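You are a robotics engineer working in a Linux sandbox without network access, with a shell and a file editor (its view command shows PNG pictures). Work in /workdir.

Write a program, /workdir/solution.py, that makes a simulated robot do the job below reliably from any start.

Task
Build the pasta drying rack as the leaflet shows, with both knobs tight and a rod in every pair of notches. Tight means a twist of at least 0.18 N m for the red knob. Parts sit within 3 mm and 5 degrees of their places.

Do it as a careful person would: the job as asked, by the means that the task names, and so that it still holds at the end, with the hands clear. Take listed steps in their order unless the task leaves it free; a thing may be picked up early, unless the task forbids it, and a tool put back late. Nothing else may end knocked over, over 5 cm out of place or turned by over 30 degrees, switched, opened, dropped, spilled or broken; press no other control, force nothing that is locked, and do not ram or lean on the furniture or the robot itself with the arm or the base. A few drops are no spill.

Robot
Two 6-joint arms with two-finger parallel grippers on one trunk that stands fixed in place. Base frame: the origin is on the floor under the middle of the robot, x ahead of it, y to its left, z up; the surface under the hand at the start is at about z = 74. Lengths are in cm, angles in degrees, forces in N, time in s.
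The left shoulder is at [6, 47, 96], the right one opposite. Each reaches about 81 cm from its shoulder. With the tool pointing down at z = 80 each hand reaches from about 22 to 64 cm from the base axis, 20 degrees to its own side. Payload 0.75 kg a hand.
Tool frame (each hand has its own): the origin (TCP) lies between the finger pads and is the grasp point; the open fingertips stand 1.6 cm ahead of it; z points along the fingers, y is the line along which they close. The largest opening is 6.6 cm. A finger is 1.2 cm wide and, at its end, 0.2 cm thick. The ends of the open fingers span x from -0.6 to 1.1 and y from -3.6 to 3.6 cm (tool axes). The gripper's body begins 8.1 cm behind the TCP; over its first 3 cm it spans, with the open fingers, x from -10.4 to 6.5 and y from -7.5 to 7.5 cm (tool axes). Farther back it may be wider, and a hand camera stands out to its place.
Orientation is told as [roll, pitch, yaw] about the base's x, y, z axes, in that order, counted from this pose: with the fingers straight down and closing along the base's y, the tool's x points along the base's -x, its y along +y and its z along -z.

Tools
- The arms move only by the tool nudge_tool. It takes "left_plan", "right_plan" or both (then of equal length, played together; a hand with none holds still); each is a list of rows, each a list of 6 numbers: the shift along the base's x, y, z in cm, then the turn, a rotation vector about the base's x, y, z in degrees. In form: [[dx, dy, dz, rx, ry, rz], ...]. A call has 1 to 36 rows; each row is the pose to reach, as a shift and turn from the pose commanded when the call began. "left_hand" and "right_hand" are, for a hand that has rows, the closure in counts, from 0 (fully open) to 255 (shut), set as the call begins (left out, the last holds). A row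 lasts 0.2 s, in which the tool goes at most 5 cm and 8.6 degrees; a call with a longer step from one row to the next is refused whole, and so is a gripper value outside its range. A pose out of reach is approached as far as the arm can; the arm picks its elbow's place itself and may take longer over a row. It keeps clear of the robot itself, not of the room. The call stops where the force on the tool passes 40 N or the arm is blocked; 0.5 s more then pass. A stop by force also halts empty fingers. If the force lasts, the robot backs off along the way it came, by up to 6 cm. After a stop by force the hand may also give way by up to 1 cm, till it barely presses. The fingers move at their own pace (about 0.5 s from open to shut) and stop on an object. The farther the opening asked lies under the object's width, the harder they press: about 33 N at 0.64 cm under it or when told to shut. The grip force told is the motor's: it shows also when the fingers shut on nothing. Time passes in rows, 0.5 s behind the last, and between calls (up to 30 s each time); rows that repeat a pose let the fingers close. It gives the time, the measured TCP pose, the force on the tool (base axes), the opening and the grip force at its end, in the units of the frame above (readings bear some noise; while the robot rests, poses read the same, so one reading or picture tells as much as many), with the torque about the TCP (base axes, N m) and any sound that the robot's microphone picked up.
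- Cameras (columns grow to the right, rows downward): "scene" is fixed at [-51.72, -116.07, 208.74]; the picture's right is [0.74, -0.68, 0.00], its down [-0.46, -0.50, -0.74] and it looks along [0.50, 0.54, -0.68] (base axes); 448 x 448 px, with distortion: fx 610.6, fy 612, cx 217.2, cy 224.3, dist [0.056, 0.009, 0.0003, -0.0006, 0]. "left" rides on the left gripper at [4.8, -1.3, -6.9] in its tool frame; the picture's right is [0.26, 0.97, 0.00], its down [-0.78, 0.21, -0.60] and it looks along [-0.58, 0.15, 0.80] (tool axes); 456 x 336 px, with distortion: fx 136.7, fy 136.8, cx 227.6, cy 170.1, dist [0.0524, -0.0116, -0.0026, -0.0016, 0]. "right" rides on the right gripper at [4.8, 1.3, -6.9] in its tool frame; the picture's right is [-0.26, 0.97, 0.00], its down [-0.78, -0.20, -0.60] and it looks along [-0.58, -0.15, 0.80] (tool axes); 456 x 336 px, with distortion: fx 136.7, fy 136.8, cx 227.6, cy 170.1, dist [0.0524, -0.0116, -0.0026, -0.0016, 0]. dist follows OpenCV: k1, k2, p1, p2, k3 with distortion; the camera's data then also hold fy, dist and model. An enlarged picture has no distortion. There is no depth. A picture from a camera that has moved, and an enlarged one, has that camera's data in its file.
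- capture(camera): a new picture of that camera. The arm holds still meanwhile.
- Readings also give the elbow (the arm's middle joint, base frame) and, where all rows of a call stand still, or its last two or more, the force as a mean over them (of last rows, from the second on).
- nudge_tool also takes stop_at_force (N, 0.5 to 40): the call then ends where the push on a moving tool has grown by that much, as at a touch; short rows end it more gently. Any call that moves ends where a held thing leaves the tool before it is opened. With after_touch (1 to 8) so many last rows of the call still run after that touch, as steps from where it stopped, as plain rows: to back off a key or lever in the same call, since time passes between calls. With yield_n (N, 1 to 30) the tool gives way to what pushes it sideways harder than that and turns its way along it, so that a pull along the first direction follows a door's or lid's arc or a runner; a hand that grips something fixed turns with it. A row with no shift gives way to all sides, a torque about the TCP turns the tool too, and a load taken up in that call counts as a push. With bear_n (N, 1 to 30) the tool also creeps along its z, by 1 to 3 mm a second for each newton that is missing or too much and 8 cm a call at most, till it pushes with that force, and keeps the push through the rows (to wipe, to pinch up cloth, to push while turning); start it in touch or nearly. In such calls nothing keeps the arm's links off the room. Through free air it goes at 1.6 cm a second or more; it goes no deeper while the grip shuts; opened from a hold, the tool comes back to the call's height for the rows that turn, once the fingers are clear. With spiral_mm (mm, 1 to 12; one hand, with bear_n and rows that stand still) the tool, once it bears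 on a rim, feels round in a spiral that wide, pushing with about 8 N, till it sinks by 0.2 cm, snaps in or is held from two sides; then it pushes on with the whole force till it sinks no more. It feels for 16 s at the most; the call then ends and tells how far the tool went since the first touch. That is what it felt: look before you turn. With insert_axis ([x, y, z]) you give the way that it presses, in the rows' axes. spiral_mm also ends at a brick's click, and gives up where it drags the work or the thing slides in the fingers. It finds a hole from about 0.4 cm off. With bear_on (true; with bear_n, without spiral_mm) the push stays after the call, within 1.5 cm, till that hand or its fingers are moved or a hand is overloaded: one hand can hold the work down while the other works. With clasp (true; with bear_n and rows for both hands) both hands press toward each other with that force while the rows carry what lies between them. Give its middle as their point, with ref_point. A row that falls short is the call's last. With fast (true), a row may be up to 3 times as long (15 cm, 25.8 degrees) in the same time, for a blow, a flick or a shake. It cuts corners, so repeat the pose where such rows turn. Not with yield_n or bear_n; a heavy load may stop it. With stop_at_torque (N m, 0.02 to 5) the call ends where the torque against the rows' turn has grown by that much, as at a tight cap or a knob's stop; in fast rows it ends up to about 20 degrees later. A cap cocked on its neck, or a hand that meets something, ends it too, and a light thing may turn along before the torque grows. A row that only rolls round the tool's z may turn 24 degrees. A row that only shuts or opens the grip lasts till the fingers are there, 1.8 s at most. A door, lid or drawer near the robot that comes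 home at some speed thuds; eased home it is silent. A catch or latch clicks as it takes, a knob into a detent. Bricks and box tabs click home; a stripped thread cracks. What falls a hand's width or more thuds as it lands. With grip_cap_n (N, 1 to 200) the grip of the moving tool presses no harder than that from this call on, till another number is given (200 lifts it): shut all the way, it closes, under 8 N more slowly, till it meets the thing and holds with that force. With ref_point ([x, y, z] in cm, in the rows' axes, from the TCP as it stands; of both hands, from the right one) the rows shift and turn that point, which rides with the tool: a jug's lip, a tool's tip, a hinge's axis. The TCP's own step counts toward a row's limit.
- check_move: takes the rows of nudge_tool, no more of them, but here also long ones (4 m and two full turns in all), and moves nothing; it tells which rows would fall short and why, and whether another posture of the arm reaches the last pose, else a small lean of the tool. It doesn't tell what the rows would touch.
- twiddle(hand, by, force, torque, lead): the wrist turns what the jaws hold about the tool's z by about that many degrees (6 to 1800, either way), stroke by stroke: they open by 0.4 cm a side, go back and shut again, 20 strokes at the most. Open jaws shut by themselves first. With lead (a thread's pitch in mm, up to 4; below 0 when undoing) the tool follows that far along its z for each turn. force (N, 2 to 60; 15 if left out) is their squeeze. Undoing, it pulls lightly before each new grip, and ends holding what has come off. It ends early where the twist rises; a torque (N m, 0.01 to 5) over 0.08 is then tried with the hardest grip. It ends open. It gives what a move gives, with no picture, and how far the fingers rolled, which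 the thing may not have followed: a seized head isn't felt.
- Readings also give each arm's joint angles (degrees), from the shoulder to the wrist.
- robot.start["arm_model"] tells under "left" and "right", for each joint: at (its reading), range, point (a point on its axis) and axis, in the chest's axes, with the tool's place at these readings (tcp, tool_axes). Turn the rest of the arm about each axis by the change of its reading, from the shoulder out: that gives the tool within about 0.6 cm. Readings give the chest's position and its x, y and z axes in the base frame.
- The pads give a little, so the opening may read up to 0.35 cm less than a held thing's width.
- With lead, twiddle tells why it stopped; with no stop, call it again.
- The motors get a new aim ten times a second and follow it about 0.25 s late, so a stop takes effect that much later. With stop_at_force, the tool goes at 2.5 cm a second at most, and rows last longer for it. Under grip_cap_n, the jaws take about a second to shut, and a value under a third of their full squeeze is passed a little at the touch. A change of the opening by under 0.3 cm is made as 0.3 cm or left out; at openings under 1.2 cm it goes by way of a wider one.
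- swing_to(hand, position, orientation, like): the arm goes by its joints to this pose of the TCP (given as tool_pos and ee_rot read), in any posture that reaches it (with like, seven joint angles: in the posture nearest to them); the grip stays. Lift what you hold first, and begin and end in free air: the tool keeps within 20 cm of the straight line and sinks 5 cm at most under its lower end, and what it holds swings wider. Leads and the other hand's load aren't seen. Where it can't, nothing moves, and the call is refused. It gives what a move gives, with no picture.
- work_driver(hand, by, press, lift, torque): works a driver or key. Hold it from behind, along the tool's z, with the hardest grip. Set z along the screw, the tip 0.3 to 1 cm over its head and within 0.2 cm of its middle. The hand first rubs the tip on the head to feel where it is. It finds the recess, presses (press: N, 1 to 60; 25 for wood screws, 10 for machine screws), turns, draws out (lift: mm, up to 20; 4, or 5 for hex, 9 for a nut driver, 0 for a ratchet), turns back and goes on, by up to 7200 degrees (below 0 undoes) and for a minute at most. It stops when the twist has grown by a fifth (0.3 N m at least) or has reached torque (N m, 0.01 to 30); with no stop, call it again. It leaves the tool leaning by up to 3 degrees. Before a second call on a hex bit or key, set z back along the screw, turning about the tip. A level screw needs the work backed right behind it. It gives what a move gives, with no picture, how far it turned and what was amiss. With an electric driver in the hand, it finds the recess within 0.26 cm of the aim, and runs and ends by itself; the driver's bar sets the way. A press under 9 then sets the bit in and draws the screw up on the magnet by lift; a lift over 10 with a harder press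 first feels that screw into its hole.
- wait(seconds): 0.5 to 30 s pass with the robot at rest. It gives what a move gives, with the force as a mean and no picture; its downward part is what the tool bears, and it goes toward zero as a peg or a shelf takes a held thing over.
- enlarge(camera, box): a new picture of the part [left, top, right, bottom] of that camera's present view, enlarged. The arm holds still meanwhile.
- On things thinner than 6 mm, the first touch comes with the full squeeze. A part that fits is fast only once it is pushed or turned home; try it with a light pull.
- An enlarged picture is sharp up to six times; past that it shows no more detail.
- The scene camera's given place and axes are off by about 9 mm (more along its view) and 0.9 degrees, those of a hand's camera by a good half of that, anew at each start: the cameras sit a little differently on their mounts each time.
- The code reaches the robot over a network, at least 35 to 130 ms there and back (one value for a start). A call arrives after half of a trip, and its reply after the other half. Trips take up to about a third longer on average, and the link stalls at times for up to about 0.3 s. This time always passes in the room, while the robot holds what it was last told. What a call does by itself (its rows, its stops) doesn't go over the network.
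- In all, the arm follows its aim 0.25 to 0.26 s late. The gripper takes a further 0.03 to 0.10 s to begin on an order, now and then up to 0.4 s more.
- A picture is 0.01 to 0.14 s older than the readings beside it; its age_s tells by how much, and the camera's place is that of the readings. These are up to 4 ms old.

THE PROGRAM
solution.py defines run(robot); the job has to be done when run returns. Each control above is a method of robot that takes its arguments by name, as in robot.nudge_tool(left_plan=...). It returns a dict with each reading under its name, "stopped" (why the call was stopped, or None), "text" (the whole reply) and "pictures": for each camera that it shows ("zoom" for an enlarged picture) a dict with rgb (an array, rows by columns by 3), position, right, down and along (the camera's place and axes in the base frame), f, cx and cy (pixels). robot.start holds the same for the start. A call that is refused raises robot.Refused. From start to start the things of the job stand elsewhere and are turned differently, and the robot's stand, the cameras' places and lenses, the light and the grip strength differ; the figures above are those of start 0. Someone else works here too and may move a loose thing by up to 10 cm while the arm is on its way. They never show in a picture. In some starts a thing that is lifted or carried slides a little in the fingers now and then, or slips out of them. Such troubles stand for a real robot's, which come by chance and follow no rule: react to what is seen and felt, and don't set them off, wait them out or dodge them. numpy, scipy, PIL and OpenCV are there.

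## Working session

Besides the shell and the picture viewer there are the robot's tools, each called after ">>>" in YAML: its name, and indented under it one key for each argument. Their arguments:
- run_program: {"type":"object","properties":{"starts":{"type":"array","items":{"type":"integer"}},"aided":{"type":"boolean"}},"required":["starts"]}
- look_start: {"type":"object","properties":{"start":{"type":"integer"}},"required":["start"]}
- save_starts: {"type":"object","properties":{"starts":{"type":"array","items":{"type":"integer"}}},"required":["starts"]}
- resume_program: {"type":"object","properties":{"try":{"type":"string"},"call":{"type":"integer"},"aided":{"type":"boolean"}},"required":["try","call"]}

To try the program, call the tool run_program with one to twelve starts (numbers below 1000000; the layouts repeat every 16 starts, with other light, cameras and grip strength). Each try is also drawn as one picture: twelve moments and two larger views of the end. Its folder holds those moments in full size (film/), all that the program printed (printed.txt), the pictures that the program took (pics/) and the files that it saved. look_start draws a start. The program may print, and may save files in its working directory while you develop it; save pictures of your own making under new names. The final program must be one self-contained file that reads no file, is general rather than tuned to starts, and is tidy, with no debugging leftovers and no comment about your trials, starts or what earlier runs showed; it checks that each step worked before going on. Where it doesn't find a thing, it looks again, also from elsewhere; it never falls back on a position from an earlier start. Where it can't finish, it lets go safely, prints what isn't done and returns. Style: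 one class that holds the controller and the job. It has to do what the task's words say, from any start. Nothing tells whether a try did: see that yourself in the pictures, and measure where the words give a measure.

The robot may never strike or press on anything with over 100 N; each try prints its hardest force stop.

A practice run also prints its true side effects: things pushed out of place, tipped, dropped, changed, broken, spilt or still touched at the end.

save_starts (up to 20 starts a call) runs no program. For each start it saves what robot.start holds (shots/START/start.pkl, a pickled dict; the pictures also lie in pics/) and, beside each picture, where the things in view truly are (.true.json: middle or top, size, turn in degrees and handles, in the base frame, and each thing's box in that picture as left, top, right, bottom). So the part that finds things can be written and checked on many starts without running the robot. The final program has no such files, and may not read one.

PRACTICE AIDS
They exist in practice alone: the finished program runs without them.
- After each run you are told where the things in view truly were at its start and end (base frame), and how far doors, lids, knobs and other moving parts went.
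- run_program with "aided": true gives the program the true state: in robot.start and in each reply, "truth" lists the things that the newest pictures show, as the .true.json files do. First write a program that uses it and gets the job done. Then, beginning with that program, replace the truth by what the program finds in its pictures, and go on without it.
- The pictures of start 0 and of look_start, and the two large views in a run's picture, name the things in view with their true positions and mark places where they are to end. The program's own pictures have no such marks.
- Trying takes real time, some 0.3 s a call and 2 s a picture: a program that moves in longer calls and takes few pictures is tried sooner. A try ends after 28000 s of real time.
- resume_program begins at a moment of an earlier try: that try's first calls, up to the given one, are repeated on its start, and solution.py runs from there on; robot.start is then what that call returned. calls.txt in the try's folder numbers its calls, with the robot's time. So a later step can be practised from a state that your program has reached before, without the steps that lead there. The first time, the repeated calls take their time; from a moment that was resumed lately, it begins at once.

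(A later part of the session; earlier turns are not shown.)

```bash
cd /workdir; cat src/a_head.py src/b_init.py src/b_models.py src/c_vision.py
```

```text
"""Builds the pasta drying rack: tray, uprights, bearers, knobs and rods, in the leaflet's order.

Every part has a small 3-D model whose edges are fitted to the hand cameras' pictures. One Kalman
filter holds the poses of the parts together with the joint offsets and camera mounts of both arms,
so the arms calibrate themselves while they work. Lengths are in cm, angles in radians unless named
otherwise, and a pose is a 4x4 matrix.
"""
from itertools import islice
from types import SimpleNamespace

import cv2
import numpy as np
from scipy.linalg import eigvalsh
from scipy.sparse.csgraph import shortest_path
from scipy.spatial.transform import Rotation

HANDS = ("right", "left")
TABLE_Z, PLATFORM_X, PLATFORM_Z, PLATFORM_MARGIN = 74.0, 16.5, 83.5, 2.0
SHOULDER = {"right": np.array([6.0, -47.0, 96.0]), "left": np.array([6.0, 47.0, 96.0])}
UPPER_ARM, FOREARM, HAND, ELBOW_BEND = np.hypot(30, 5.955), 30.0, 20.0, np.arctan2(5.955, 30)
JOINT_LIMITS = np.radians([[-100, -60, 2, -172, -102, -172], [100, 69, 172, 172, 123, 172]])
JOINT_SIGNS = {"right": np.ones(6), "left": np.array([-1, 1, 1, -1, 1, -1])}
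JOINT_STICTION = np.radians([0.12, 0.73, 0.34, 0.12, 0.2, 0.15])
SMALLEST_STEP = np.radians([0.11, 0.05, 0.05, 0.06, 0.06, 0.1])
JOINT_STIFFNESS = 100 * np.array([43, 265, 300, 10, 37, 10.0])  # N cm per radian
TUCKED = np.radians([-10, 85])  # shoulder and elbow with the hand high and drawn in
JOINT_LEVERS = np.array([45, 45, 35, 15, 20, 10])
TOOL_DOWN = np.diag([-1.0, 1.0, -1.0, 1.0])
MAX_OPENING = 6.6
FINGERTIP = np.array([0.3, 0.0, 1.46])
APPROACH, RELEASE, FORK, SITE_LIMIT = 6.0, 1.1, 0.8, 40
TOUCH = 25  # N; beyond what the joints' friction makes of the force reading
PICTURE = np.array([456, 336])
CELL = 1 / 3
MAP_X, MAP_Y = np.meshgrid(np.arange(14, 92, CELL), np.arange(-95, 85, CELL), indexing="ij")

PINE, WALNUT, RED, STEEL, BLACK, ANY, GREEN = range(7)

BASE_TOP, SOCKET_X, SOCKET_HALF = 2.6, 11.5, 1.03
POST_LENGTH, FOOT_TENON, HEAD_TENON, STUD = 17.0, 2.0, 1.72, 0.8
BEARER_TOP, NOTCH_FLOOR, NOTCH_HALF = 1.8, 0.9, 0.55
NOTCHES = (3.2, 6.0, 8.8, 11.6)
ROD_RADIUS, BEAD_RADIUS = 0.5, 0.73
CAUGHT = 0.55  # a knob's height over its bearer once the thread has taken

# Rough hulls for keeping clear: the corners of a box, and a radius round it.
HULLS = {"base": ((-14, -6.5, 0), (14, 6.5, 2.9), 0.0), "tray": ((-9, -5, 0), (9, 5, 1.8), 0.0),
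         "upright": ((-1.3, -1.3, -2), (1.3, 1.3, 19.2), 0.0), "bearer": ((-12.9, -1.3, 0), (12.9, 1.3, 1.8), 0.0),
         "knob": ((-0.4, -0.4, 1.1), (0.4, 0.4, 1.1), 1.15), "rod": ((0, 0, -14), (0, 0, 14), 0.55)}
# Fitting: the leading point; its height over the seat where it is just clear, where the close fit begins and where it is
# let go; how well to aim; where to look from; and how hard to press.
FITTING = {kind: SimpleNamespace(**dict(zip("tip clear entry last play degrees view force".split(), values)))
           for kind, *values in (
    ("upright", (0, 0, -FOOT_TENON), FOOT_TENON, FOOT_TENON, -0.1, 0.08, 0.7, (0, 0, -3), 10),
    ("bearer", (0, 0, 0), BEARER_TOP + STUD, HEAD_TENON, -0.1, 0.08, 0.7, (0, 4, 0), 10),
    ("knob", (0, 0, 0), STUD, STUD, CAUGHT, 0.06, 1.0, (-2.5, 0, 0), 4),
    ("rod", (0, 0, 0), 1.0, 1.0, 0.15, 0.13, 0.45, (0, 0, -1), 0))}
# How much farther from the camera each try aims, since a socket looks too near from the side.
BEYOND = {"upright": (0.17, 0.0, 0.38, 0.17)}
# How far, and by how many degrees, a part may have slid in the fingers and still be fitted.
SLID = {"tray": (2.5, 15), "upright": (2.5, 12), "bearer": (1, 12), "knob": (0.4, 5), "rod": (3, 15)}
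# The points by which a part's seat is judged.
MARKS = {"tray": [(9, 0, 0), (-9, 0, 0), (0, 5, 0), (0, -5, 0)], "upright": [(0, 0, 0), (0, 0, 5)], "bearer": [(5, 0, 0), (-5, 0, 0)],
         "knob": [(0, 0, 0), (0, 0, 2)], "rod": [(0, 0, SOCKET_X), (0, 0, -SOCKET_X)]}
# How far askew a part may sit in the fingers, in degrees about the tool's axes; flat faces lie square to the pads.
ASKEW = {"tray": (3, 3, 1.5), "upright": (0.35, 3, 0.5), "bearer": (0.35, 3, 0.5), "knob": (3, 3, 1.5), "rod": (3, 3, 0.35)}
# How loosely a part lies in its seat: shifts and degrees, in its own axes.
SEATED = {"tray": ((0.2, 0.2, 0.1), (1.5, 0.8, 0.7)), "upright": ((0.03, 0.03, 0.06), (0.7, 0.7, 1)),
          "bearer": ((0.04, 0.04, 0.06), (0.5, 0.3, 1.2)), "knob": ((0.03, 0.03, 0.08), 0.2), "rod": ((0.04, 0.04, 0.15), 0.15)}
MISFIT = 0.45
STROKE = 160  # degrees either way
TWIST_ENOUGH, TWIST_AIM = 0.22, 0.28  # N m; a weak grip may slip short of the aim
PART_COUNTS = {"base": 1, "tray": 1, "upright": 2, "bearer": 2, "knob": 2, "rod": 8}


def shift(x=0.0, y=0.0, z=0.0):
    """Pose(s) of a pure translation."""
    place = np.stack(np.broadcast_arrays(x, y, z), -1)
    pose = np.tile(np.eye(4), place.shape[:-1] + (1, 1))
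    pose[..., :3, 3] = place
    return pose


def turn(axis, angle):
    """Pose(s) of a rotation about the x, y or z axis."""
    i, j = {"x": (1, 2), "y": (2, 0), "z": (0, 1)}[axis]
    pose = np.tile(np.eye(4), np.shape(angle) + (1, 1))
    pose[..., i, i] = pose[..., j, j] = np.cos(angle)
    pose[..., j, i] = np.sin(angle)
    pose[..., i, j] = -np.sin(angle)
    return pose


def spin(axis, degrees):
    return turn(axis, np.radians(degrees))


def invert(pose):
    return np.linalg.inv(pose)


def carry(pose, points):
    """Points of a frame, told in the frame that the pose(s) are given in."""
    return points @ np.swapaxes(pose[..., :3, :3], -1, -2) + pose[..., None, :3, 3]


def to_pose(twist):
    """Pose from a shift and a rotation vector."""
    pose = shift(*twist[:3])
    pose[:3, :3] = cv2.Rodrigues(np.array(twist[3:], float))[0]
    return pose


def to_twist(pose):
    return np.r_[pose[:3, 3], Rotation.from_matrix(pose[:3, :3]).as_rotvec()]


def gap(start, end):
    """Shift and turn, in the base's axes, that lead from one pose to another."""
    return np.r_[end[:3, 3] - start[:3, 3], Rotation.from_matrix(end[:3, :3] @ start[:3, :3].T).as_rotvec()]


def advance(pose, step):
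    """The pose after a shift and turn given in the base's axes."""
    moved = to_pose(step) @ pose
    moved[:3, 3] = pose[:3, 3] + step[:3]
    return moved


def adjoint(pose):
    """Matrix that takes a small twist from a frame to its parent frame."""
    matrix = np.zeros((6, 6))
    matrix[:3, :3] = matrix[3:, 3:] = pose[:3, :3]
    matrix[:3, 3:] = np.cross(pose[:3, 3], pose[:3, :3].T).T
    return matrix


def variance(shifts, degrees):
    """Covariance of a twist from the standard deviations of its shifts and turns."""
    return np.diag(np.r_[np.broadcast_to(shifts, 3), np.radians(np.broadcast_to(degrees, 3))] ** 2)


def upright_tool(x, y, z, yaw=0.0, lean=0.0):
    """Pose(s) of a tool that points down, turned by `yaw` and leaning forward by `lean` degrees."""
    return shift(x, y, z) @ spin("z", yaw) @ spin("y", -np.asarray(lean)) @ TOOL_DOWN


def ramp(value, zero, one):
    return np.clip((value - zero) / (one - zero), 0, 1)


# How each part shows from above: material, half length, half width, and the ways it can lie on the table.
LYING = {"base": (PINE, 14, 6.5, [np.eye(4)]), "tray": (STEEL, 9, 5, [np.eye(4)]),
         "upright": (PINE, 10.3, 1.3, [shift(z=1.3) @ spin("y", a) @ shift(z=-z) for a in (90, -90) for z in (7.5, 9.2)]),
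         "bearer": (WALNUT, 12.9, 1.3, [np.eye(4)]),
         "knob": (RED, 1.4, 1.4, [np.eye(4)]),
         "rod": (PINE, 14.6, 0.5, [shift(z=1.3) @ spin("y", 90)])}
# Further ways in which a part can lie after a fall.
TUMBLED = {"tray": [shift(z=BASE_TOP + 0.2)],
           "bearer": [shift(z=z) @ spin("x", a) @ shift(z=-0.9) for a, z in ((90, 1.3), (180, 0.9), (270, 1.3))],
           "knob": [shift(z=2.2) @ spin("x", 180), *(shift(z=1.5) @ spin("z", range(0, 360, 30)) @ spin("y", 90) @ shift(z=-1.1))]}
SYMMETRY = {kind: spin("z", np.arange(0, 360, step))
            for kind, step in dict(base=180, tray=180, upright=90, bearer=180, knob=30, rod=30).items()}
SYMMETRY["rod"] = np.vstack([SYMMETRY["rod"], spin("x", 180) @ SYMMETRY["rod"]])


class RackBuilder:
    """Finds the parts, plans and drives both arms, and does the job."""

    def __init__(self, robot):
        self.robot = robot
        self.random = np.random.default_rng(1)
        self.shapes = self.part_shapes()
        self.grasps = self.part_grasps()
        self.things, self.cov = [], np.zeros((0, 0))
        self.right, self.left = self.arms = [self.add(name, "arm") for name in HANDS]
        for arm in self.arms:
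            arm.bias, arm.lag, arm.load = np.zeros(6), np.zeros(6), None
            self.cov[arm.slot, arm.slot] = np.diag(np.radians([0.7, 0.3, 0.3, 2.2, 2.2, 2.2]) ** 2)
        self.note(robot.start)
        for arm in self.arms:
            picture = robot.start["pictures"][arm.name]
            axes = Rotation.from_matrix(np.column_stack([picture[key] for key in ("right", "down", "along")]))
            place = to_pose(np.r_[picture["position"], axes.as_rotvec()])
            tints = self.tints(picture["rgb"][20:170, 100:356])
            arm.green = arm.usual_green = np.median(tints[tints[:, 0] < np.percentile(tints[:, 0], 40)], 0)
            arm.lens = SimpleNamespace(focal=picture["f"], centre=np.array([picture["cx"], picture["cy"]]))
            arm.camera = self.add(f"{arm.name} camera", "camera")
            self.put(arm.camera, arm, invert(self.where(arm)) @ place, (0.35, 0.35, 0.65), 0.6)
        self.parts = [self.add(f"{kind} {i + 1}", kind) for kind, count in PART_COUNTS.items() for i in range(count)]
        self.base = self.parts[0]
        self.seats = self.rack_seats()
        self.table, self.to_leaflet, self.to_rest = None, np.full(MAP_X.shape, 99.0), np.full(MAP_X.shape, 99.0)
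        self.reserved = np.zeros(MAP_X.shape, bool)
        self.stalls = 0

    # ------------------------------------------------------------------ models of the parts

    @staticmethod
    def block(x, y, z, material, top=None, drawn=True):
        """A box, or with `top` (x and y at the second z) a tapered one. A lone number means +-."""
        x, y, z, top_x, top_y = [(-v, v) if np.isscalar(v) else v for v in (x, y, z, *(top or (x, y)))]
        corners = [[[(a, b, c) for a in xs] for b in ys] for xs, ys, c in ((x, y, z[0]), (top_x, top_y, z[1]))]
        return np.array(corners, float), material, drawn

    @staticmethod
    def shape(blocks=(), profile=(), material=None):
        """Bounding planes and edge points of blocks, with a round piece whose profile gives radii along z."""
        normals, offsets, points, steps = [], [], [np.zeros((0, 3))], [np.zeros((0, 3))]
        for corners, _, drawn in blocks:
            for axis in range(3):
                faces = np.moveaxis(corners, axis, 0)
                for face in faces:
                    normal = np.cross(face[1, 1] - face[0, 0], face[1, 0] - face[0, 1])
                    normal *= np.sign(normal @ (face.mean((0, 1)) - corners.mean((0, 1, 2)))) / np.linalg.norm(normal)
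                    normals.append(normal)
                    offsets.append(normal @ face[0, 0])
                for start, end in zip(faces[0].reshape(4, 3), faces[1].reshape(4, 3)):
                    count = int(np.linalg.norm(end - start) / 0.15)
                    if drawn and count > 1:
                        points.append(start + (end - start) * np.arange(1, count)[:, None] / count)
                        steps.append(np.tile((end - start) / count, (count - 1, 1)))
        extent = np.vstack([corners.reshape(-1, 3) for corners, _, _ in blocks] + [[(-r, -r, z), (r, r, z)] for z, r in profile])
        return SimpleNamespace(normals=np.array(normals), offsets=np.array(offsets), profile=profile, material=material,
                               materials=np.array([b[1] for b in blocks]), points=np.vstack(points),
                               steps=np.vstack(steps), low=extent.min(0), high=extent.max(0))

    def part_shapes(self):
        block = self.block
        inner, outer, board, rail = SOCKET_X - SOCKET_HALF, SOCKET_X + SOCKET_HALF, (0, BASE_TOP), (BASE_TOP, 3.05)
        base = [block(inner, 6.5, board, PINE)]
        walls = [0.83, *np.add.outer(NOTCHES, (-NOTCH_HALF, NOTCH_HALF)).ravel(), 12.9]
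        bearer = []
        for s in (-1, 1):
            base += [block((s * outer, s * 14), 6.5, board, PINE),
                     block((inner, outer), (s * SOCKET_HALF, s * 6.5), board, PINE),
                     block((-inner, -outer), (s * SOCKET_HALF, s * 6.5), board, PINE),
                     block((s * inner, s * outer), SOCKET_HALF, (0, 0.5), PINE, drawn=False),
                     block((s * 9.15, s * 9.75), 3.5, rail, WALNUT), block(7, (s * 5.15, s * 5.75), rail, WALNUT)]
            bearer += [block(walls[0], (s * walls[0], s * 1.3), (0, BEARER_TOP), WALNUT)]
            bearer += [block((s * walls[0], s * walls[-1]), 1.3, (0, NOTCH_FLOOR), WALNUT)]
            for a, b in s * np.reshape(walls, (-1, 2)):
                ridge = (a + 0.15 * s * (abs(a) > 1), b - 0.15 * s * (abs(b) < 12))
                bearer += [block((a, b), 1.3, (NOTCH_FLOOR, 1.55), WALNUT),
                           block((a, b), 1.3, (1.55, BEARER_TOP), WALNUT, top=(ridge, 1.3))]
        head = POST_LENGTH + HEAD_TENON
        upright = [block(1.29, 1.29, (0, POST_LENGTH), PINE), block(1, 1, (0, 0.2 - FOOT_TENON), PINE),
                   block(1, 1, (0.2 - FOOT_TENON, -FOOT_TENON), PINE, top=(0.85, 0.85)),
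                   block(0.8, 0.8, (POST_LENGTH, head - 0.2), PINE),
                   block(0.8, 0.8, (head - 0.2, head), PINE, top=(0.65, 0.65))]
        tray = [block(9.02, 4.45, (1.779, 1.78), STEEL), block(8.45, 5.02, (1.779, 1.78), STEEL),
                block(8.9, 4.9, (1.777, 1.778), STEEL, drawn=False), block(8.9, 4.9, (0, 1.77), ANY, drawn=False)]
        bead = [(13.4, ROD_RADIUS), (13.7, BEAD_RADIUS), (14.2, BEAD_RADIUS), (14.6, 0.35)]
        return {"base": self.shape(base), "tray": self.shape(tray), "bearer": self.shape(bearer),
                "upright": self.shape(upright, [(head, 0.29), (POST_LENGTH + BEARER_TOP + STUD, 0.29)], STEEL),
                "knob": self.shape((), [(0, 1.36), (0.6, 1.515), (1.74, 1.515), (2.2, 1.11)], RED),
                "rod": self.shape((), [(-z, r) for z, r in bead[::-1]] + bead, PINE)}

    def finger_shape(self, opening):
        """Both fingers as tapered blocks, from sections of (z, x span, y span beyond the opening)."""
        sections = [(1.46, (-0.2, 0.79), (0, 0.16)), (-2.0, (-1.47, 1.44), (0.34, 1.73)),
                    (-3.4, (-2.1, 1.8), (0.4, 2.4)), (-5.0, (-3.2, 2.7), (0.5, 2.7)), (-8.0, (-3.2, 2.7), (0.5, 2.7))]
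        return self.shape([self.block(x0, s * (opening / 2 + np.array(y0)), (z0, z1), BLACK, drawn=z0 > 0,
                                      top=(x1, s * (opening / 2 + np.array(y1))))
                           for (z0, x0, y0), (z1, x1, y1) in zip(sections, sections[1:]) for s in (-1, 1)])
    # ------------------------------------------------------------------ fitting models to pictures

    @staticmethod
    def project(view, points):
        return points[..., :2] / np.maximum(points[..., 2:], 0.3) * view.focal + view.centre

    @staticmethod
    def rays(view, pixels):
        return np.c_[(pixels - view.centre) / view.focal, np.ones(len(pixels))]

    @staticmethod
    def tints(image):
        """For a sample of pixels: the logarithms of red and of blue over green, and the brightness."""
        colours = cv2.blur(image.astype(np.float32), (3, 3))[::3, ::3].reshape(-1, 3) + 4
        return np.c_[np.log(colours[:, [0, 2]] / colours[:, [1]]), colours.mean(1)]

    @staticmethod
    def likeness(colours, green):
        """How much colours look like each material, given the table's colour in this camera."""
        colours = np.maximum(colours, 0) + 4
        glare = ramp(colours, 220, 258)  # highlights wash the colour out
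        u = np.log(colours[..., 0] / colours[..., 1]) - green[0] - 0.27 + 0.14 * glare[..., 0]
        v = np.log(colours[..., 2] / colours[..., 1]) - green[1] - 0.15 - 0.08 * glare[..., 1]
        light = np.log(colours.sum(-1) / 3 / green[2])
        redness = u + 0.55 * v
        red = ramp(u + v, 0.17, 0.3)
        grey = ramp(np.abs(u), 0.16, 0.09) * ramp(v, -0.2, -0.12)
        black = ramp(np.abs(u), 0.18, 0.11) * ramp(v, -0.38, -0.28) * ramp(light, -0.25, -0.5)
        pine = ramp(u, -0.04, 0.04) * ramp(v, -0.09, -0.17) * ramp(redness, 0.1, 0.02)
        walnut = ramp(u, 0.02, 0.1) * ramp(redness, -0.02, 0.06) * ramp(light, 0.35, 0.1)
        walnut = np.maximum(walnut, ramp(light, -0.65, -0.9) * ramp(u, -0.2, -0.08)) * (1 - red)
        return np.stack([pine, walnut, red, grey * ramp(light, -0.6, -0.3), black, np.ones_like(u),
                         ramp(u, -0.06, -0.16)], -1)

    @staticmethod
    def cast(things, rays):
        """Depth, material and face normal of what each camera ray meets first."""
        depth, material, normal = np.full(len(rays), 1e3), np.full(len(rays), ANY), np.zeros((len(rays), 3))

        def note(index, distance, hit, stuff, face):
            hit = hit & (distance > 0) & (distance < depth[index])
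            depth[index[hit]] = distance[hit]
            material[index[hit]] = np.broadcast_to(stuff, hit.shape)[hit]
            normal[index[hit]] = np.broadcast_to(face, hit.shape + (3,))[hit]

        for shape, pose in things:
            origin, way = -pose[:3, 3] @ pose[:3, :3], rays @ pose[:3, :3] + 1e-9
            a, b = (shape.low - origin) / way, (shape.high - origin) / way
            index = np.flatnonzero(np.maximum(np.minimum(a, b).max(1), 0) < np.maximum(a, b).min(1))
            way = way[index]
            if not len(index):
                continue
            if len(shape.materials):
                slope = (way @ shape.normals.T).reshape(len(way), -1, 6)
                reach = (shape.offsets - shape.normals @ origin).reshape(-1, 6) / slope
                entries = np.where(slope < 0, reach, -1e9)
                entry = entries.max(2)
                entry[(entry > np.where(slope > 0, reach, 1e9).min(2)) | (entry < 0)] = 1e4
                rows, first = np.arange(len(way)), entry.argmin(1)
                face = shape.normals[6 * first + entries[rows, first].argmax(1)] @ pose[:3, :3].T
                note(index, entry[rows, first], True, shape.materials[first], face)
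            for (z0, r0), (z1, r1) in zip(shape.profile, shape.profile[1:]):
                taper = (r1 - r0) / (z1 - z0)
                radius, growth = r0 + taper * (origin[2] - z0), taper * way[:, 2]
                square, along = (way[:, :2] ** 2).sum(1) - growth ** 2, way[:, :2] @ origin[:2] - radius * growth
                chord = along ** 2 - square * (origin[:2] @ origin[:2] - radius ** 2)
                entry = (-along - np.sqrt(np.maximum(chord, 0))) / square
                z = origin[2] + entry * way[:, 2]
                note(index, entry, (chord > 0) & (z > z0) & (z < z1), shape.material, -taper * pose[:3, 2])
            for (z, radius), side in zip([*shape.profile[:1], *shape.profile[-1:]], (-2, 2)):
                entry = (z - origin[2]) / way[:, 2]
                hit = np.linalg.norm(origin[:2] + entry[:, None] * way[:, :2], axis=1) < radius
                note(index, entry, hit, shape.material, side * pose[:3, 2])
        return depth, material, normal

    @staticmethod
    def outline(shape, pose):
        """Points on a shape's edges and on the contours of its round pieces, with their tangents."""
        eye = -pose[:3, 3] @ pose[:3, :3]
        curves = []
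        for z, radius in shape.profile:
            angle = np.arange(0, 2 * np.pi, 0.1 / radius)
            curves.append(np.c_[radius * np.cos(angle), radius * np.sin(angle), np.full(len(angle), z)])
        for (z0, r0), (z1, r1) in zip(shape.profile, shape.profile[1:]):
            z, taper = np.arange(z0 + 0.04, z1, 0.09), (r1 - r0) / (z1 - z0)
            grazing = (r0 + taper * (eye[2] - z0)) / np.hypot(*eye[:2])
            for side in (-1, 1) if abs(grazing) < 1 else ():
                angle = np.arctan2(eye[1], eye[0]) + side * np.arccos(grazing)
                curves.append(np.c_[np.outer(r0 + taper * (z - z0), (np.cos(angle), np.sin(angle))), z])
        curves = [curve for curve in curves if len(curve) > 2]
        return (np.vstack([shape.points] + curves),
                np.vstack([shape.steps] + [np.gradient(curve, axis=0) for curve in curves]))

    def visible_edges(self, view, shape, pose, others):
        """Evenly spread edge points that should show in the picture, and the materials beside them."""
        points, steps = self.outline(shape, pose)
        seen = carry(pose, points)
        pixels = self.project(view, seen)
        tangent = self.project(view, carry(pose, points + steps)) - pixels
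        length = np.linalg.norm(tangent, axis=1)
        keep = np.flatnonzero((seen[:, 2] > 1.5) & (pixels > 3).all(1) & (pixels < view.size - 4).all(1)
                              & (length * seen[:, 2] > 0.015 * view.focal))
        spacing = np.clip(length[keep].sum() / 900, 2.5, 7)
        keep = keep[np.diff(np.cumsum(length[keep]) // spacing, prepend=-1) > 0]
        pixels, tangent, distance = pixels[keep], tangent[keep] / length[keep, None], seen[keep, 2]
        normal = tangent[:, ::-1] * (-1, 1)
        probes = np.vstack([pixels + side * normal for side in (-0.1, 0.1, -2.0, 2.0)])
        depth, material, face = [a.reshape((4, len(keep)) + a.shape[1:])
                                 for a in self.cast([(shape, pose)] + others, self.rays(view, probes))]

        def bends(i, j):
            return np.abs(face[i] - face[j]).sum(1) > 0.5

        if STEEL in shape.materials:  # whether a rail or the board shows beside the tray hangs on a hair
            material[np.isin(material, (PINE, WALNUT))] = ANY
        border = material[0] != material[1]
        crease = (bends(0, 1) | (np.abs(depth[0] - depth[1]) > 0.3)) & ~bends(0, 2) & ~bends(1, 3)
        good = ((np.abs(depth[:2].min(0) - distance) < 0.15 + 0.012 * distance) & (border | crease)
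                & (material[0] == material[2]) & (material[1] == material[3]))
        if BLACK not in shape.materials:
            good &= (material != BLACK).all(0)
        return SimpleNamespace(index=keep[good], points=points[keep[good]], pixels=pixels[good], normal=normal[good],
                               tangent=tangent[good], sides=material[:2, good], border=border[good],
                               outward=(np.sign(depth[3] - depth[2]) * border * view.focal / distance)[good])

    def match_edges(self, view, edges, reach):
        """Adds to each edge point its likeliest places along its normal, within `reach` pixels."""
        offsets = np.arange(-reach - 3, reach + 3.01, 0.5)
        line = edges.pixels[:, None] + offsets[:, None] * edges.normal[:, None]
        colours = sum(cv2.remap(view.image, (line + side * edges.tangent[:, None]).astype(np.float32), None,
                                cv2.INTER_LINEAR, borderMode=cv2.BORDER_REPLICATE) for side in (-1.2, 0, 1.2)) / 3
        like, rows = self.likeness(colours, view.green), np.arange(len(line))
        before, after = like[rows, :, edges.sides[0]], like[rows, :, edges.sides[1]]
        before, after = [np.where((side == ANY)[:, None], 1 - 0.85 * other, own)
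                         for side, own, other in zip(edges.sides, (before, after), (after, before))]
        agreement = (0.5 * (before[:, :-12] + before[:, 2:-10]) + 0.03) * (0.5 * (after[:, 12:] + after[:, 10:-2]) + 0.03)
        slope = np.linalg.norm(colours[:, 2:] - colours[:, :-2], axis=2)
        left, peak, right = slope[:, 4:-6], slope[:, 5:-5], slope[:, 6:-4]
        strength = np.where(edges.border[:, None], peak ** 2 / (peak ** 2 + 30), 0.5 * peak ** 2 / (peak ** 2 + 120))
        score = strength * agreement * ((peak >= left) & (peak > right))
        best = rows[:, None], np.argsort(-score, 1)[:, :4]
        fine = np.clip(0.25 * (left - right)[best] / np.minimum((left + right - 2 * peak)[best], -1e-6), -0.5, 0.5)
        edges.found = (edges.pixels * edges.normal).sum(1)[:, None] + offsets[6:-6][best[1]] + fine
        edges.score = score[best]

    def edge_errors(self, view, edges, pose, sigma):
        """Pixel error, weight and derivative by the part's own twist, for each edge point."""
        seen = carry(pose, edges.points)
        misses = edges.found - (self.project(view, seen) * edges.normal).sum(1)[:, None]
        shares = edges.score * np.exp(-0.5 * (misses / sigma) ** 2)
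        shares /= shares.sum(1, keepdims=True) + 0.15
        weight = shares.sum(1)
        slope = np.c_[edges.normal, -(edges.normal * seen[:, :2]).sum(1) / seen[:, 2]]
        slope = slope * view.focal / seen[:, 2:] @ pose[:3, :3]
        return (shares * misses).sum(1) / (weight + 1e-9), weight, np.c_[slope, np.cross(edges.points, slope)]

    def fit(self, view, shape, guess, spread, others):
        """Fits a shape whose pose in the camera is `guess` with covariance `spread`; None if out of sight."""
        pose, stiffness, reach = guess, np.linalg.inv(spread), None
        while True:
            edges = self.visible_edges(view, shape, pose, others)
            if edges.border.sum() < 10:
                return None
            if reach is None:
                self.match_edges(view, edges, 3)
                slope = self.edge_errors(view, edges, pose, 1)[2]
                reach = int(np.clip(2.5 * np.sqrt(np.percentile((slope @ spread * slope).sum(1), 80)), 5, 40))
            self.match_edges(view, edges, reach)
            for sigma in np.geomspace(max(0.6 * reach, 1), max(0.2 * reach, 0.7), 6):
                error, weight, slope = self.edge_errors(view, edges, pose, sigma)
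                pull = slope.T * weight / (2 * sigma) ** 2
                back = stiffness @ to_twist(invert(pose) @ guess)
                pose = pose @ to_pose(np.linalg.solve(pull @ slope + stiffness, pull @ error + back))
            if reach <= 3:
                break
            reach = max(3, int(reach / 2.2))
        error, weight, slope = self.edge_errors(view, edges, pose, 0.8)
        pull = slope.T * weight / 1.2 ** 2
        swell = edges.outward * weight / 1.2 ** 2  # the whole outline may look a hair thicker or thinner
        pull -= np.outer(slope.T @ swell, swell) / (swell @ edges.outward + (0.012 + 0.0007 * guess[2, 3]) ** -2)
        rim = slope[edges.border]
        weakest = eigvalsh(rim.T * weight[edges.border] @ rim + stiffness, rim.T @ rim + 2 * stiffness)[0]
        return SimpleNamespace(pose=pose, information=pull @ slope, gradient=pull @ error, edges=edges, weight=weight,
                               count=len(rim), quality=float(weight[edges.border].mean()), weakest=weakest)
```

```bash
cd /workdir; cat src/i_grasp.py
```

```text
    # ------------------------------------------------------------------ grasping

    @staticmethod
    def part_grasps():
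        """Ways to hold each kind of part, as tool poses in its frame. From `final` ones it can be fitted."""
        def ways(frames, stations, depth, width, play, cost=0.0, final=False, yaws=(0, 180), pitches=(-20, 0, 20)):
            return [(frame @ shift(x, 0, -depth) @ spin("z", yaw) @ spin("y", pitch) @ TOOL_DOWN @ shift(*-FINGERTIP),
                     width, width + play, cost + abs(pitch) / 40, final)
                    for frame in np.reshape(frames, (-1, 4, 4)) for x in stations for yaw in yaws for pitch in pitches]

        round_rod, round_post = SYMMETRY["rod"] @ spin("y", -90), SYMMETRY["upright"] @ spin("y", -90)
        round_bearer = shift(z=0.9) @ spin("x", (0, 180, 90, 270))
        round_knob = SYMMETRY["knob"] @ shift(z=1.1)
        knob_sides = spin("z", np.arange(0, 360, 30)) @ shift(z=1.0) @ spin("y", 90)
        halves, walls = spin("z", (0, 180)), (-10.2, -7.4, -4.6, 4.6, 7.4, 10.2)
        table = {
            "base": ways(halves @ shift(0, 5.45, 3.05), (0,), 0.42, 0.6, 2.2, pitches=(-10, 0, 10))
            + ways(halves @ shift(13.3, 0, BASE_TOP) @ spin("z", 90), (0,), 0.9, 1.47, 1.6, 1, pitches=(-20, -10, 0, 10, 20)),
            "tray": ways(halves @ shift(0, -4.9, 1.8), (-3.8,), 1.15, 0.2, 2.4, 0, True, yaws=(0,))
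            + ways(halves @ shift(0, 4.9, 1.8), (-3.8,), 1.15, 0.2, 2.4, 4, True, yaws=(0,))
            + ways(halves @ shift(8.9, 0, 1.8) @ spin("z", 90), (0,), 1.15, 0.2, 2.4, 5),
            "upright": ways(round_post, (3.7,), 0.7, 2.6, 2.0, 0, True, yaws=(0,), pitches=(21, 27))
            + ways(round_post, (4.3,), 0.7, 2.6, 2.0, 2, True, yaws=(0,), pitches=(15, 21))
            + ways(round_post, (2.5, 8.5, 14.5), 0.7, 2.6, 2.0, 1),
            "bearer": ways(halves @ round_bearer[0], (1,), 0.55, 2.6, 2.0, 0, True, yaws=(0,))
            + ways(halves @ round_bearer[0], (1,), 0.0, 2.6, 2.0, 1, True, yaws=(0,))
            + ways(round_bearer[:2], walls, 0.6, 2.6, 2.0, 2) + ways(round_bearer[2:], (-1.7, 1.7, *walls), 0.8, 1.8, 2.0, 2),
            "knob": ways(round_knob, (-FINGERTIP[0],), 0.6, 3.0, 2.0, 0, True, yaws=(0,), pitches=(0,))
            + ways(round_knob, (0,), 0.6, 3.0, 2.0, 1, yaws=(0,), pitches=(-20, 20))
            + ways(round_knob @ spin("x", 180), (0,), 0.3, 3.0, 2.0, 2, yaws=(0,)) + ways(knob_sides, (0,), 0.5, 3.0, 2.0, 2),
            "rod": ways(round_rod, (-7.3,), 1.0, 1.0, 1.6, 0, True, yaws=(0,))
            + ways(round_rod, (-7.3,), 0.52, 1.0, 1.6, 2, True, yaws=(0,))
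            + ways(round_rod, (-3.5, 0), 1.0, 1.0, 1.6, 1) + ways(round_rod, (-12.2,), 1.0, 1.0, 1.6, 1.5)
            + ways(round_rod, (-12.2, -3.5, 0), 0.52, 1.0, 1.6, 3)}
        names = ("poses", "width", "opening", "cost", "final")
        return {kind: SimpleNamespace(**dict(zip(names, map(np.array, zip(*rows))))) for kind, rows in table.items()}

    def reframe(self, part, change):
        """Describes a symmetric part by an equivalent pose."""
        matrix = np.eye(len(self.cov))
        matrix[part.slot, part.slot] = adjoint(invert(change))
        part.pose, self.cov = part.pose @ change, matrix @ self.cov @ matrix.T

    def level(self, part):
        """Turns the frame of a lying round part about its axis until its x points up."""
        up = self.where(part)[2]
        if part.kind in ("rod", "knob") and abs(up[2]) < 0.7:
            self.reframe(part, turn("z", np.arctan2(up[1], up[0])))

    def keep_above_table(self, part):
        """Takes in that a rod, whose distance is hard to see, lies no lower than on its beads."""
        pose = self.where(part)
        if part.kind == "rod" and pose[2, 3] < TABLE_Z + BEAD_RADIUS:
            up = np.r_[pose[2, :3], 0, 0, 0]
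            self.loosen(part, (0, 0, 0.1), 0)
            self.correct(part, None, shift(z=TABLE_Z + BEAD_RADIUS - pose[2, 3]) @ pose, np.outer(up, up) / 0.03 ** 2)

    def grip_poses(self, kind, pose):
        """The tool's poses for all grasps of a part. Close to the robot's platform they lean away from it."""
        poses = pose @ self.grasps[kind].poses
        near = ramp(poses[:, 0, 3], 27, 23) * ramp(poses[:, 2, 3], 84, 80) * (kind != "base")
        return poses @ shift(*FINGERTIP) @ spin("x", 15 * near * poses[:, 0, 1]) @ shift(*-FINGERTIP)

    def pickings(self, arm, kind, pose, obstacles):
        """What each grasp costs for taking a part from where it lies; inf if it can't be done. Setbacks vary the choice."""
        grasps = self.grasps[kind]
        poses, cost = self.grip_poses(kind, pose), np.full(len(grasps.cost), np.inf)
        index = np.flatnonzero(poses[:, 2, 2] < -0.4)
        poses = poses[index]
        cost[index] = self.rate(arm, [poses @ shift(z=-APPROACH), poses, shift(z=5) @ poses], grasps.opening[index], obstacles)[1]
        cost[index] += 6 * (1 + poses[:, 2, 2]) + max(self.stalls - 1, 0) * self.random.uniform(0, 2, len(index))
        return cost + grasps.cost

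    def placings(self, arm, kind, target, holds, obstacles, slack=0.0):
        """For each hold: cost, approach joints and symmetry of the best way to put a part at a target."""
        poses = (target @ SYMMETRY[kind] @ holds[:, None]).reshape(-1, 4, 4)
        cost, joints = np.full(len(poses), np.inf), np.zeros((len(poses), 6))
        index = np.flatnonzero(poses[:, 2, 2] < -0.15)
        poses = poses[index]
        stages, cost[index] = self.rate(arm, [shift(z=4) @ poses, poses, poses @ shift(z=-APPROACH)],
                                        self.grasps[kind].width.max() + RELEASE, obstacles, slack=slack)
        cost[index] += 3 * (1 + poses[:, 2, 2]) + 0.3 * np.abs(stages[0, :, 5])
        joints[index] = stages[0]
        best = cost.reshape(len(holds), -1).argmin(1)
        flat = best + len(SYMMETRY[kind]) * np.arange(len(holds))
        return cost[flat], joints[flat], SYMMETRY[kind][best]

    def meeting(self, giver, kind, hold, wanted):
        """Plans a handover to a grasp of finite `wanted` cost: the giver's joints and the grasp, or None."""
        taker, grasps = self.other(giver), self.grasps[kind]
        ours, theirs = [self.hand_spheres(arm, grasps.opening.max()) for arm in (giver, taker)]
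        index = self.random.permutation(np.flatnonzero(np.isfinite(wanted)))[:150]
        holds = invert(hold) @ grasps.poses[index]
        room = np.min([np.linalg.norm(carry(shift(z=a) @ holds @ shift(z=-b), theirs[:, :3])[:, :, None] - ours[:, :3], axis=-1)
                       - theirs[:, 3:] - ours[:, 3] for a, b in ((0, 0), (3, 0), (0, 3), (0, 6))], (0, 2, 3))
        price = wanted[index] + 4 * np.exp(-room.clip(0))
        keep = [i for i in np.argsort(price) if room[i] > 0.35][:40]
        if not keep:
            return None
        side = np.sign(SHOULDER[giver.name][1])
        x, y, z, yaw, lean, roll = self.random.uniform((26, -8, 90, -10, 0, -180), (42, 20, 108, 120, 100, 180), (900, 6)).T
        poses = upright_tool(x, side * y, z, -side * yaw, lean) @ spin("z", roll)
        joints, cost = self.postures(giver, [poses, poses @ shift(z=-APPROACH)])
        cost += 0.4 * np.abs(joints[0, :, 5]) + (z - 90) / 20
        best = np.argsort(cost)[:200]
        goals = (poses[best, None] @ holds[keep]).reshape(-1, 4, 4)
        answers, extra = self.postures(taker, [goals @ shift(z=-APPROACH), goals])
        total = (cost[best, None] + price[keep]).ravel() + extra + 0.4 * np.abs(answers[0, :, 5])
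        obstacles = self.obstacles()
        for choice in np.argsort(total)[:min(150, np.isfinite(total).sum())]:
            give, take = joints[:, best[choice // len(keep)]], answers[:, choice]
            centre = self.forward(giver.name, give[0]) @ invert(hold)
            ends = carry(centre, np.linspace(*HULLS[kind][:2], 12))
            (a, a_radii), (b, b_radii) = self.body(giver, give[0], 3, False), self.body(taker, take[1], 3, False)
            apart = np.linalg.norm(a[:, None] - b, axis=-1) - a_radii[:, None] - b_radii
            free = [self.clearance(arm, q, 3, obstacles, False, False)[0].min() for arm, q in ((giver, give), (taker, take))]
            free += [self.room(ends, obstacles).min() - 3, apart[-10:].min(), apart[:, -10:].min()]
            if min(free) > 2.5:
                return give[0], index[keep[choice % len(keep)]]
        return None

    def close_on(self, arm, part, index):
        """Goes to a part, finds it anew and shuts the fingers on it by one of its grasps."""
        grasps = self.grasps[part.kind]
        goal = self.grip_poses(part.kind, self.where(part))[index]
        self.travel(arm, self.postures(arm, [goal[None] @ shift(z=-APPROACH), goal[None]])[0][0, 0], grasps.opening[index])
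        for back in (APPROACH, 2.5 + (grasps.width[index] > 1.5)):
            self.settle(arm, goal @ shift(z=-back), tolerance=(0.3, 0.3, 0.8), degrees=2, tries=2)
            if not self.track(self.photograph(arm), part, (0.1, 0.1, 0.03 if part.kind == "rod" else 0.002), (0.03, 0.03, 0.5)):
                self.mislay(part, "is not where it was")
            self.keep_above_table(part)
            goal = self.grip_poses(part.kind, self.where(part))[index]
        if self.glide(arm, goal, 0.4, stop_at_force=TOUCH) and gap(goal, self.where(arm))[2] < 0.55:
            self.settle(arm, goal, tolerance=(0.3, 0.3, 0.15), degrees=2, tries=1)
        if np.linalg.norm(gap(self.where(arm), goal)[:3]) < 0.8:
            self.set_fingers(arm, 0)
        if not -0.5 < arm.opening - grasps.width[index] < 0.35:
            self.set_fingers(arm, grasps.opening[index])
            self.glide(arm, goal @ shift(z=-APPROACH))
            self.mislay(part, "could not be gripped")

    def mislay(self, part, reason):
        """Gives up on a part's pose; a part in a hand is measured there instead."""
        if part.parent not in self.arms:
            part.lost, part.fallen = True, bool(part.fallen or self.middle(part)[2] > TABLE_Z + 3)
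        raise RuntimeError(f"{part.name} {reason}")

    def take_up(self, arm, part, index):
        """Notes that a part now rides in a hand, centred between the fingers."""
        hold, nominal = self.relation(arm, part)[0], self.grasps[part.kind].poses[index]
        miss = to_twist(invert(nominal) @ hold) * (1, 0, 1, 0, 1, 0)
        self.put(part, arm, invert(nominal @ to_pose(miss)), (0.25, 0.06, 0.25), ASKEW[part.kind])
        arm.load, arm.grasp, arm.stance, part.fallen = part, index, self.stance(part.kind, invert(nominal)), False

    def stance(self, kind, pose):
        """The middle and the long axis of a part at a pose."""
        shape = self.shapes[kind]
        return carry(pose, (shape.low + shape.high)[None] / 2)[0], pose[:3, 0 if kind in ("tray", "bearer") else 2]

    def holds_well(self, arm):
        """Whether the load still sits in the fingers about as it was to be gripped."""
        (middle, axis), (distance, degrees) = self.stance(arm.load.kind, arm.load.pose), SLID[arm.load.kind]
        return np.linalg.norm(middle - arm.stance[0]) < distance and abs(axis @ arm.stance[1]) > np.cos(np.radians(degrees))

    def look_at_load(self, arm, view):
        """Measures the load in the fingers, where it may have slid a little. Tells whether it showed."""
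        degrees = np.multiply(ASKEW[arm.load.kind], (0.1, 0.23, 0.08))
        return self.track(view, arm.load, (0.05, 0.006, 0.05), degrees, self.where(arm))

    def in_hand(self, arm):
        """Measures the load in the fingers, however it may have slid, and returns the picture."""
        part, view = arm.load, self.photograph(arm)
        if not self.look_at_load(arm, view):
            x, pitch = np.mgrid[-1.5:2:1.5, -60:61:10].reshape(2, -1)
            pose, spread = part.pose, ((0.4, 0.1, 0.4), np.add(ASKEW[part.kind], (0.3, 1, 0.5)))
            if not self.recognise(part, shift(x, 0, 0.8) @ spin("y", pitch) @ shift(z=-0.8) @ pose, [view], *spread, arm):
                self.put(part, arm, pose, *spread)
                raise RuntimeError(f"{part.name} does not show in the {arm.name} hand")
        return view

    def pick(self, arm, part, index):
        if arm.load:
            self.lay_aside(arm, self.where(self.base))
        self.withdraw(self.other(arm))
        self.close_on(arm, part, index)
        self.take_up(arm, part, index)
        self.raise_by(arm, 6)
        self.in_hand(arm)

    def hand_over(self, giver, joints, index):
        part, taker = giver.load, self.other(giver)
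        self.withdraw(taker)
        self.travel(giver, joints)
        self.in_hand(giver)
        self.close_on(taker, part, index)
        self.take_up(taker, part, index)
        self.release(giver, 2.0)
        self.withdraw(giver)
        self.in_hand(taker)

    def release(self, arm, play=RELEASE):
        """Opens the fingers a little and draws them back."""
        arm.load = None
        self.set_fingers(arm, arm.opening + play)
        self.glide(arm, self.where(arm) @ shift(z=-APPROACH))

    # ------------------------------------------------------------------ bringing parts to where they are needed

    def parking_place(self, arm, part, hold, site, handy=True):
        """Where an arm can lay a part, if `handy` so that the right hand can take it later: its pose and the joints, or None."""
        _, half_length, half_width, lying = LYING[part.kind]
        others = [p for p in self.parts if not p.lost and p is not part and p.parent not in self.arms]
        taken = self.covered(others, 0) | self.reserved | ~self.table | (self.to_rest == 0) | (self.to_leaflet < 3)
        room = self.distances(taken)
        x, y, yaw = np.mgrid[22:73:1.5, -85:10 if handy else 75:1.5, 0:360:15 if half_length > 2 else 360].reshape(3, -1)
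        spots = shift(x, y, TABLE_Z) @ spin("z", yaw)
        spots = spots[self.lookup(room, spots[:, :3, 3]) > 2 + half_width]
        footprint = np.array([(a, b, 0) for a in np.linspace(-1, 1, 11) for b in (-1, 0, 1)]) * (half_length, half_width, 0)
        free = self.lookup(room, carry(spots, footprint))
        spots, free = spots[free.min(1) > 2.4], free[free.min(1) > 2.4]
        flat = lying[0] @ SYMMETRY[part.kind]
        poses = spots @ flat[np.argmin((flat @ hold)[:, 2, 2])]
        if not len(poses):
            return None
        cost = self.postures(arm, [poses @ hold])[1] + 0.4 * free.mean(1) + 30 * np.exp(-free.min(1))
        cost += np.abs(np.linalg.norm((spots[:, :3, 3] - SHOULDER["right" if handy else arm.name])[:, :2], axis=1) - 40) / 10
        order = list(PART_COUNTS)
        later = [(p.kind, self.where(p)) for p in others if order.index(p.kind) >= order.index(part.kind)]
        later += self.rack_obstacles(site, part.kind)
        for _ in range(40):
            choice = cost.argmin()
            if not np.isfinite(cost[choice]):
                break
            pose = poses[choice]
            price, joints, symmetry = self.placings(arm, part.kind, pose, hold[None], self.obstacles(part))
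            if handy:
                good = price[0] < 7 and self.pickings(self.right, part.kind, pose, later)[self.grasps[part.kind].final].min() < 6
            else:
                good = np.isfinite(price[0] + self.pickings(arm, part.kind, pose, later).min())
            if good:
                return pose @ symmetry[0], joints[0]
            cost[np.linalg.norm((poses - pose) * (10, 10, 10, 1), axis=(1, 2)) < 4.5] = np.inf
        return None

    def lay_down(self, arm, pose, joints):
        part = arm.load
        self.withdraw(self.other(arm))
        self.travel(arm, joints)
        self.look_at_load(arm, self.photograph(arm))
        self.glide(arm, shift(z=0.8) @ pose @ invert(part.pose), 0.4)
        self.glide(arm, shift(z=-0.1) @ pose @ invert(part.pose), 0.3, free=False)
        self.put(part, None, advance(pose, gap(pose, self.where(part)) * (1, 1, 0, 0, 0, 1)), (0.3, 0.3, 0.01), (0.03, 0.03, 2))
        self.release(arm, 2.0)
        if not self.track(self.photograph(arm), part, (0.05, 0.05, 0.05 * (part.kind == "rod")), (0, 0, 0.3)):
            part.fallen = True
            self.mislay(part, "is not where it was laid")

    def lay_aside(self, arm, site):
        for handy in (True, False):
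            place = self.parking_place(arm, arm.load, invert(arm.load.pose), site, handy)
            if place:
                return self.lay_down(arm, *place)
        raise RuntimeError(f"there is no room to lay {arm.load.name} aside")

    def fetch(self, part, wanted, site):
        """Gets a part into the right hand by a grasp of finite `wanted` cost, regrasping if need be."""
        grasps = self.grasps[part.kind]
        for _ in range(7):
            holder = part.parent if part.parent in self.arms else None
            if holder is self.right and np.isfinite(wanted[holder.grasp]) and self.holds_well(holder):
                return
            if holder is None:
                self.pick(*self.best_pick(part, wanted))
                continue
            plan = holder is self.left and self.meeting(holder, part.kind, invert(part.pose), wanted)
            place = not plan and part.kind != "rod" and self.parking_place(holder, part, invert(part.pose), site)
            if place:
                self.lay_down(holder, *place)
                continue
            for _ in range(0 if plan else 8):
                plan = self.meeting(holder, part.kind, invert(part.pose), grasps.cost + 6 * self.random.random(len(wanted)))
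                if plan and (holder is self.left or self.meeting(self.left, part.kind, grasps.poses[plan[1]], wanted)):
                    break
            if not plan:
                break
            self.hand_over(holder, *plan)
        raise RuntimeError(f"{part.name} could not be brought into the right hand")

    def best_pick(self, part, wanted):
        """The arm, part and grasp with which to start fetching a part."""
        self.level(part)
        pose, obstacles = self.where(part), self.obstacles(part)
        right, left = [np.minimum(self.pickings(arm, part.kind, pose, self.walled(obstacles)),
                                  self.pickings(arm, part.kind, pose, obstacles) + 6) for arm in self.arms]
        if np.isfinite(right + wanted).any():
            return self.right, part, np.argmin(right + wanted)
        if part.kind == "rod" or not np.isfinite(right).any():
            for index in np.argsort(left)[:min(12, np.isfinite(left).sum())]:
                if self.meeting(self.left, part.kind, self.grasps[part.kind].poses[index], wanted):
                    return self.left, part, index
        if not np.isfinite([right, left]).any():
            self.shove(part)
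        return (self.right, part, right.argmin()) if np.isfinite(right).any() else (self.left, part, left.argmin())

    def shoves(self, part):
        """Yields ways to push a part to where it can be gripped: cost, arm, joints, and the tool's first and last pose."""
        pose, others = self.where(part), self.obstacles(part)
        (middle, axis), (low, high, rounding) = self.stance(part.kind, pose), HULLS[part.kind]
        outline = carry(pose, np.stack(np.meshgrid(*np.linspace(low, high, 9).T), -1).reshape(-1, 3))
        leeway = min(self.room(outline * (1, 1, 0) + (0, 0, middle[2]), others).min(), rounding + 0.5) - 0.4
        flips, leans = np.mgrid[0:181:180, -40:41:20].reshape(2, -1)
        for yaw in np.degrees(np.arctan2(axis[1], axis[0])) + np.arange(0, 360, 30 if part.kind == "knob" else 90):
            way = spin("z", yaw)[:3, 0]
            behind = middle - np.arange(0, 20, 0.2)[:, None] * way
            start = behind[np.argmax(self.to_hull(part.kind, pose, behind) > 2.2)] - (0, 0, 0.3)
            tools = upright_tool(*start, yaw + flips, leans) @ shift(*-FINGERTIP)
            for length in range(2, 21, 2):
                points = outline * (1, 1, 0) + (0, 0, middle[2]) + length * way
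                if self.room(points, others).min() < leeway or not self.lookup(self.grown(self.table, -2), points).all():
                    break
                spare = shift(*(length - 2) * way) @ pose
                if any(np.isfinite(self.pickings(arm, part.kind, spare, others)).any() for arm in self.arms):
                    ends = shift(*(length + 1.2) * way) @ tools
                    for arm in self.arms:
                        joints, cost = self.rate(arm, [tools @ shift(z=-APPROACH), tools, ends], FORK, self.obstacles(), slack=0.4)
                        cost += self.rate(arm, [(tools + ends) / 2, ends], FORK, others, slack=0.9)[1] + np.abs(leans) / 20
                        best = cost.argmin()
                        yield cost[best] + length / 2, arm, joints[0, best], tools[best], ends[best]
                    break

    def shove(self, part):
        """Pushes a hemmed-in part free, with the fingers as a fork. It has to be looked for after that."""
        plans = [plan for plan in self.shoves(part) if np.isfinite(plan[0])]
        if not plans:
            self.mislay(part, "is out of reach")
        _, arm, joints, start, end = min(plans, key=lambda plan: plan[0] + self.stalls * self.random.random())
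        if arm.load:
            self.lay_aside(arm, self.where(self.base))
        self.withdraw(self.other(arm))
        self.travel(arm, joints, FORK)
        self.settle(arm, start @ shift(z=-3), tolerance=(0.2, 0.2, 0.4), degrees=2, tries=3)
        if self.glide(arm, start, 0.4, stop_at_force=TOUCH):
            self.glide(arm, end, 0.25, free=False, stop_at_force=TOUCH)
        back = gap(end, start)
        self.glide(arm, advance(self.where(arm), back / np.linalg.norm(back)) @ shift(z=-APPROACH))
        self.mislay(part, "had to be pushed free")
```

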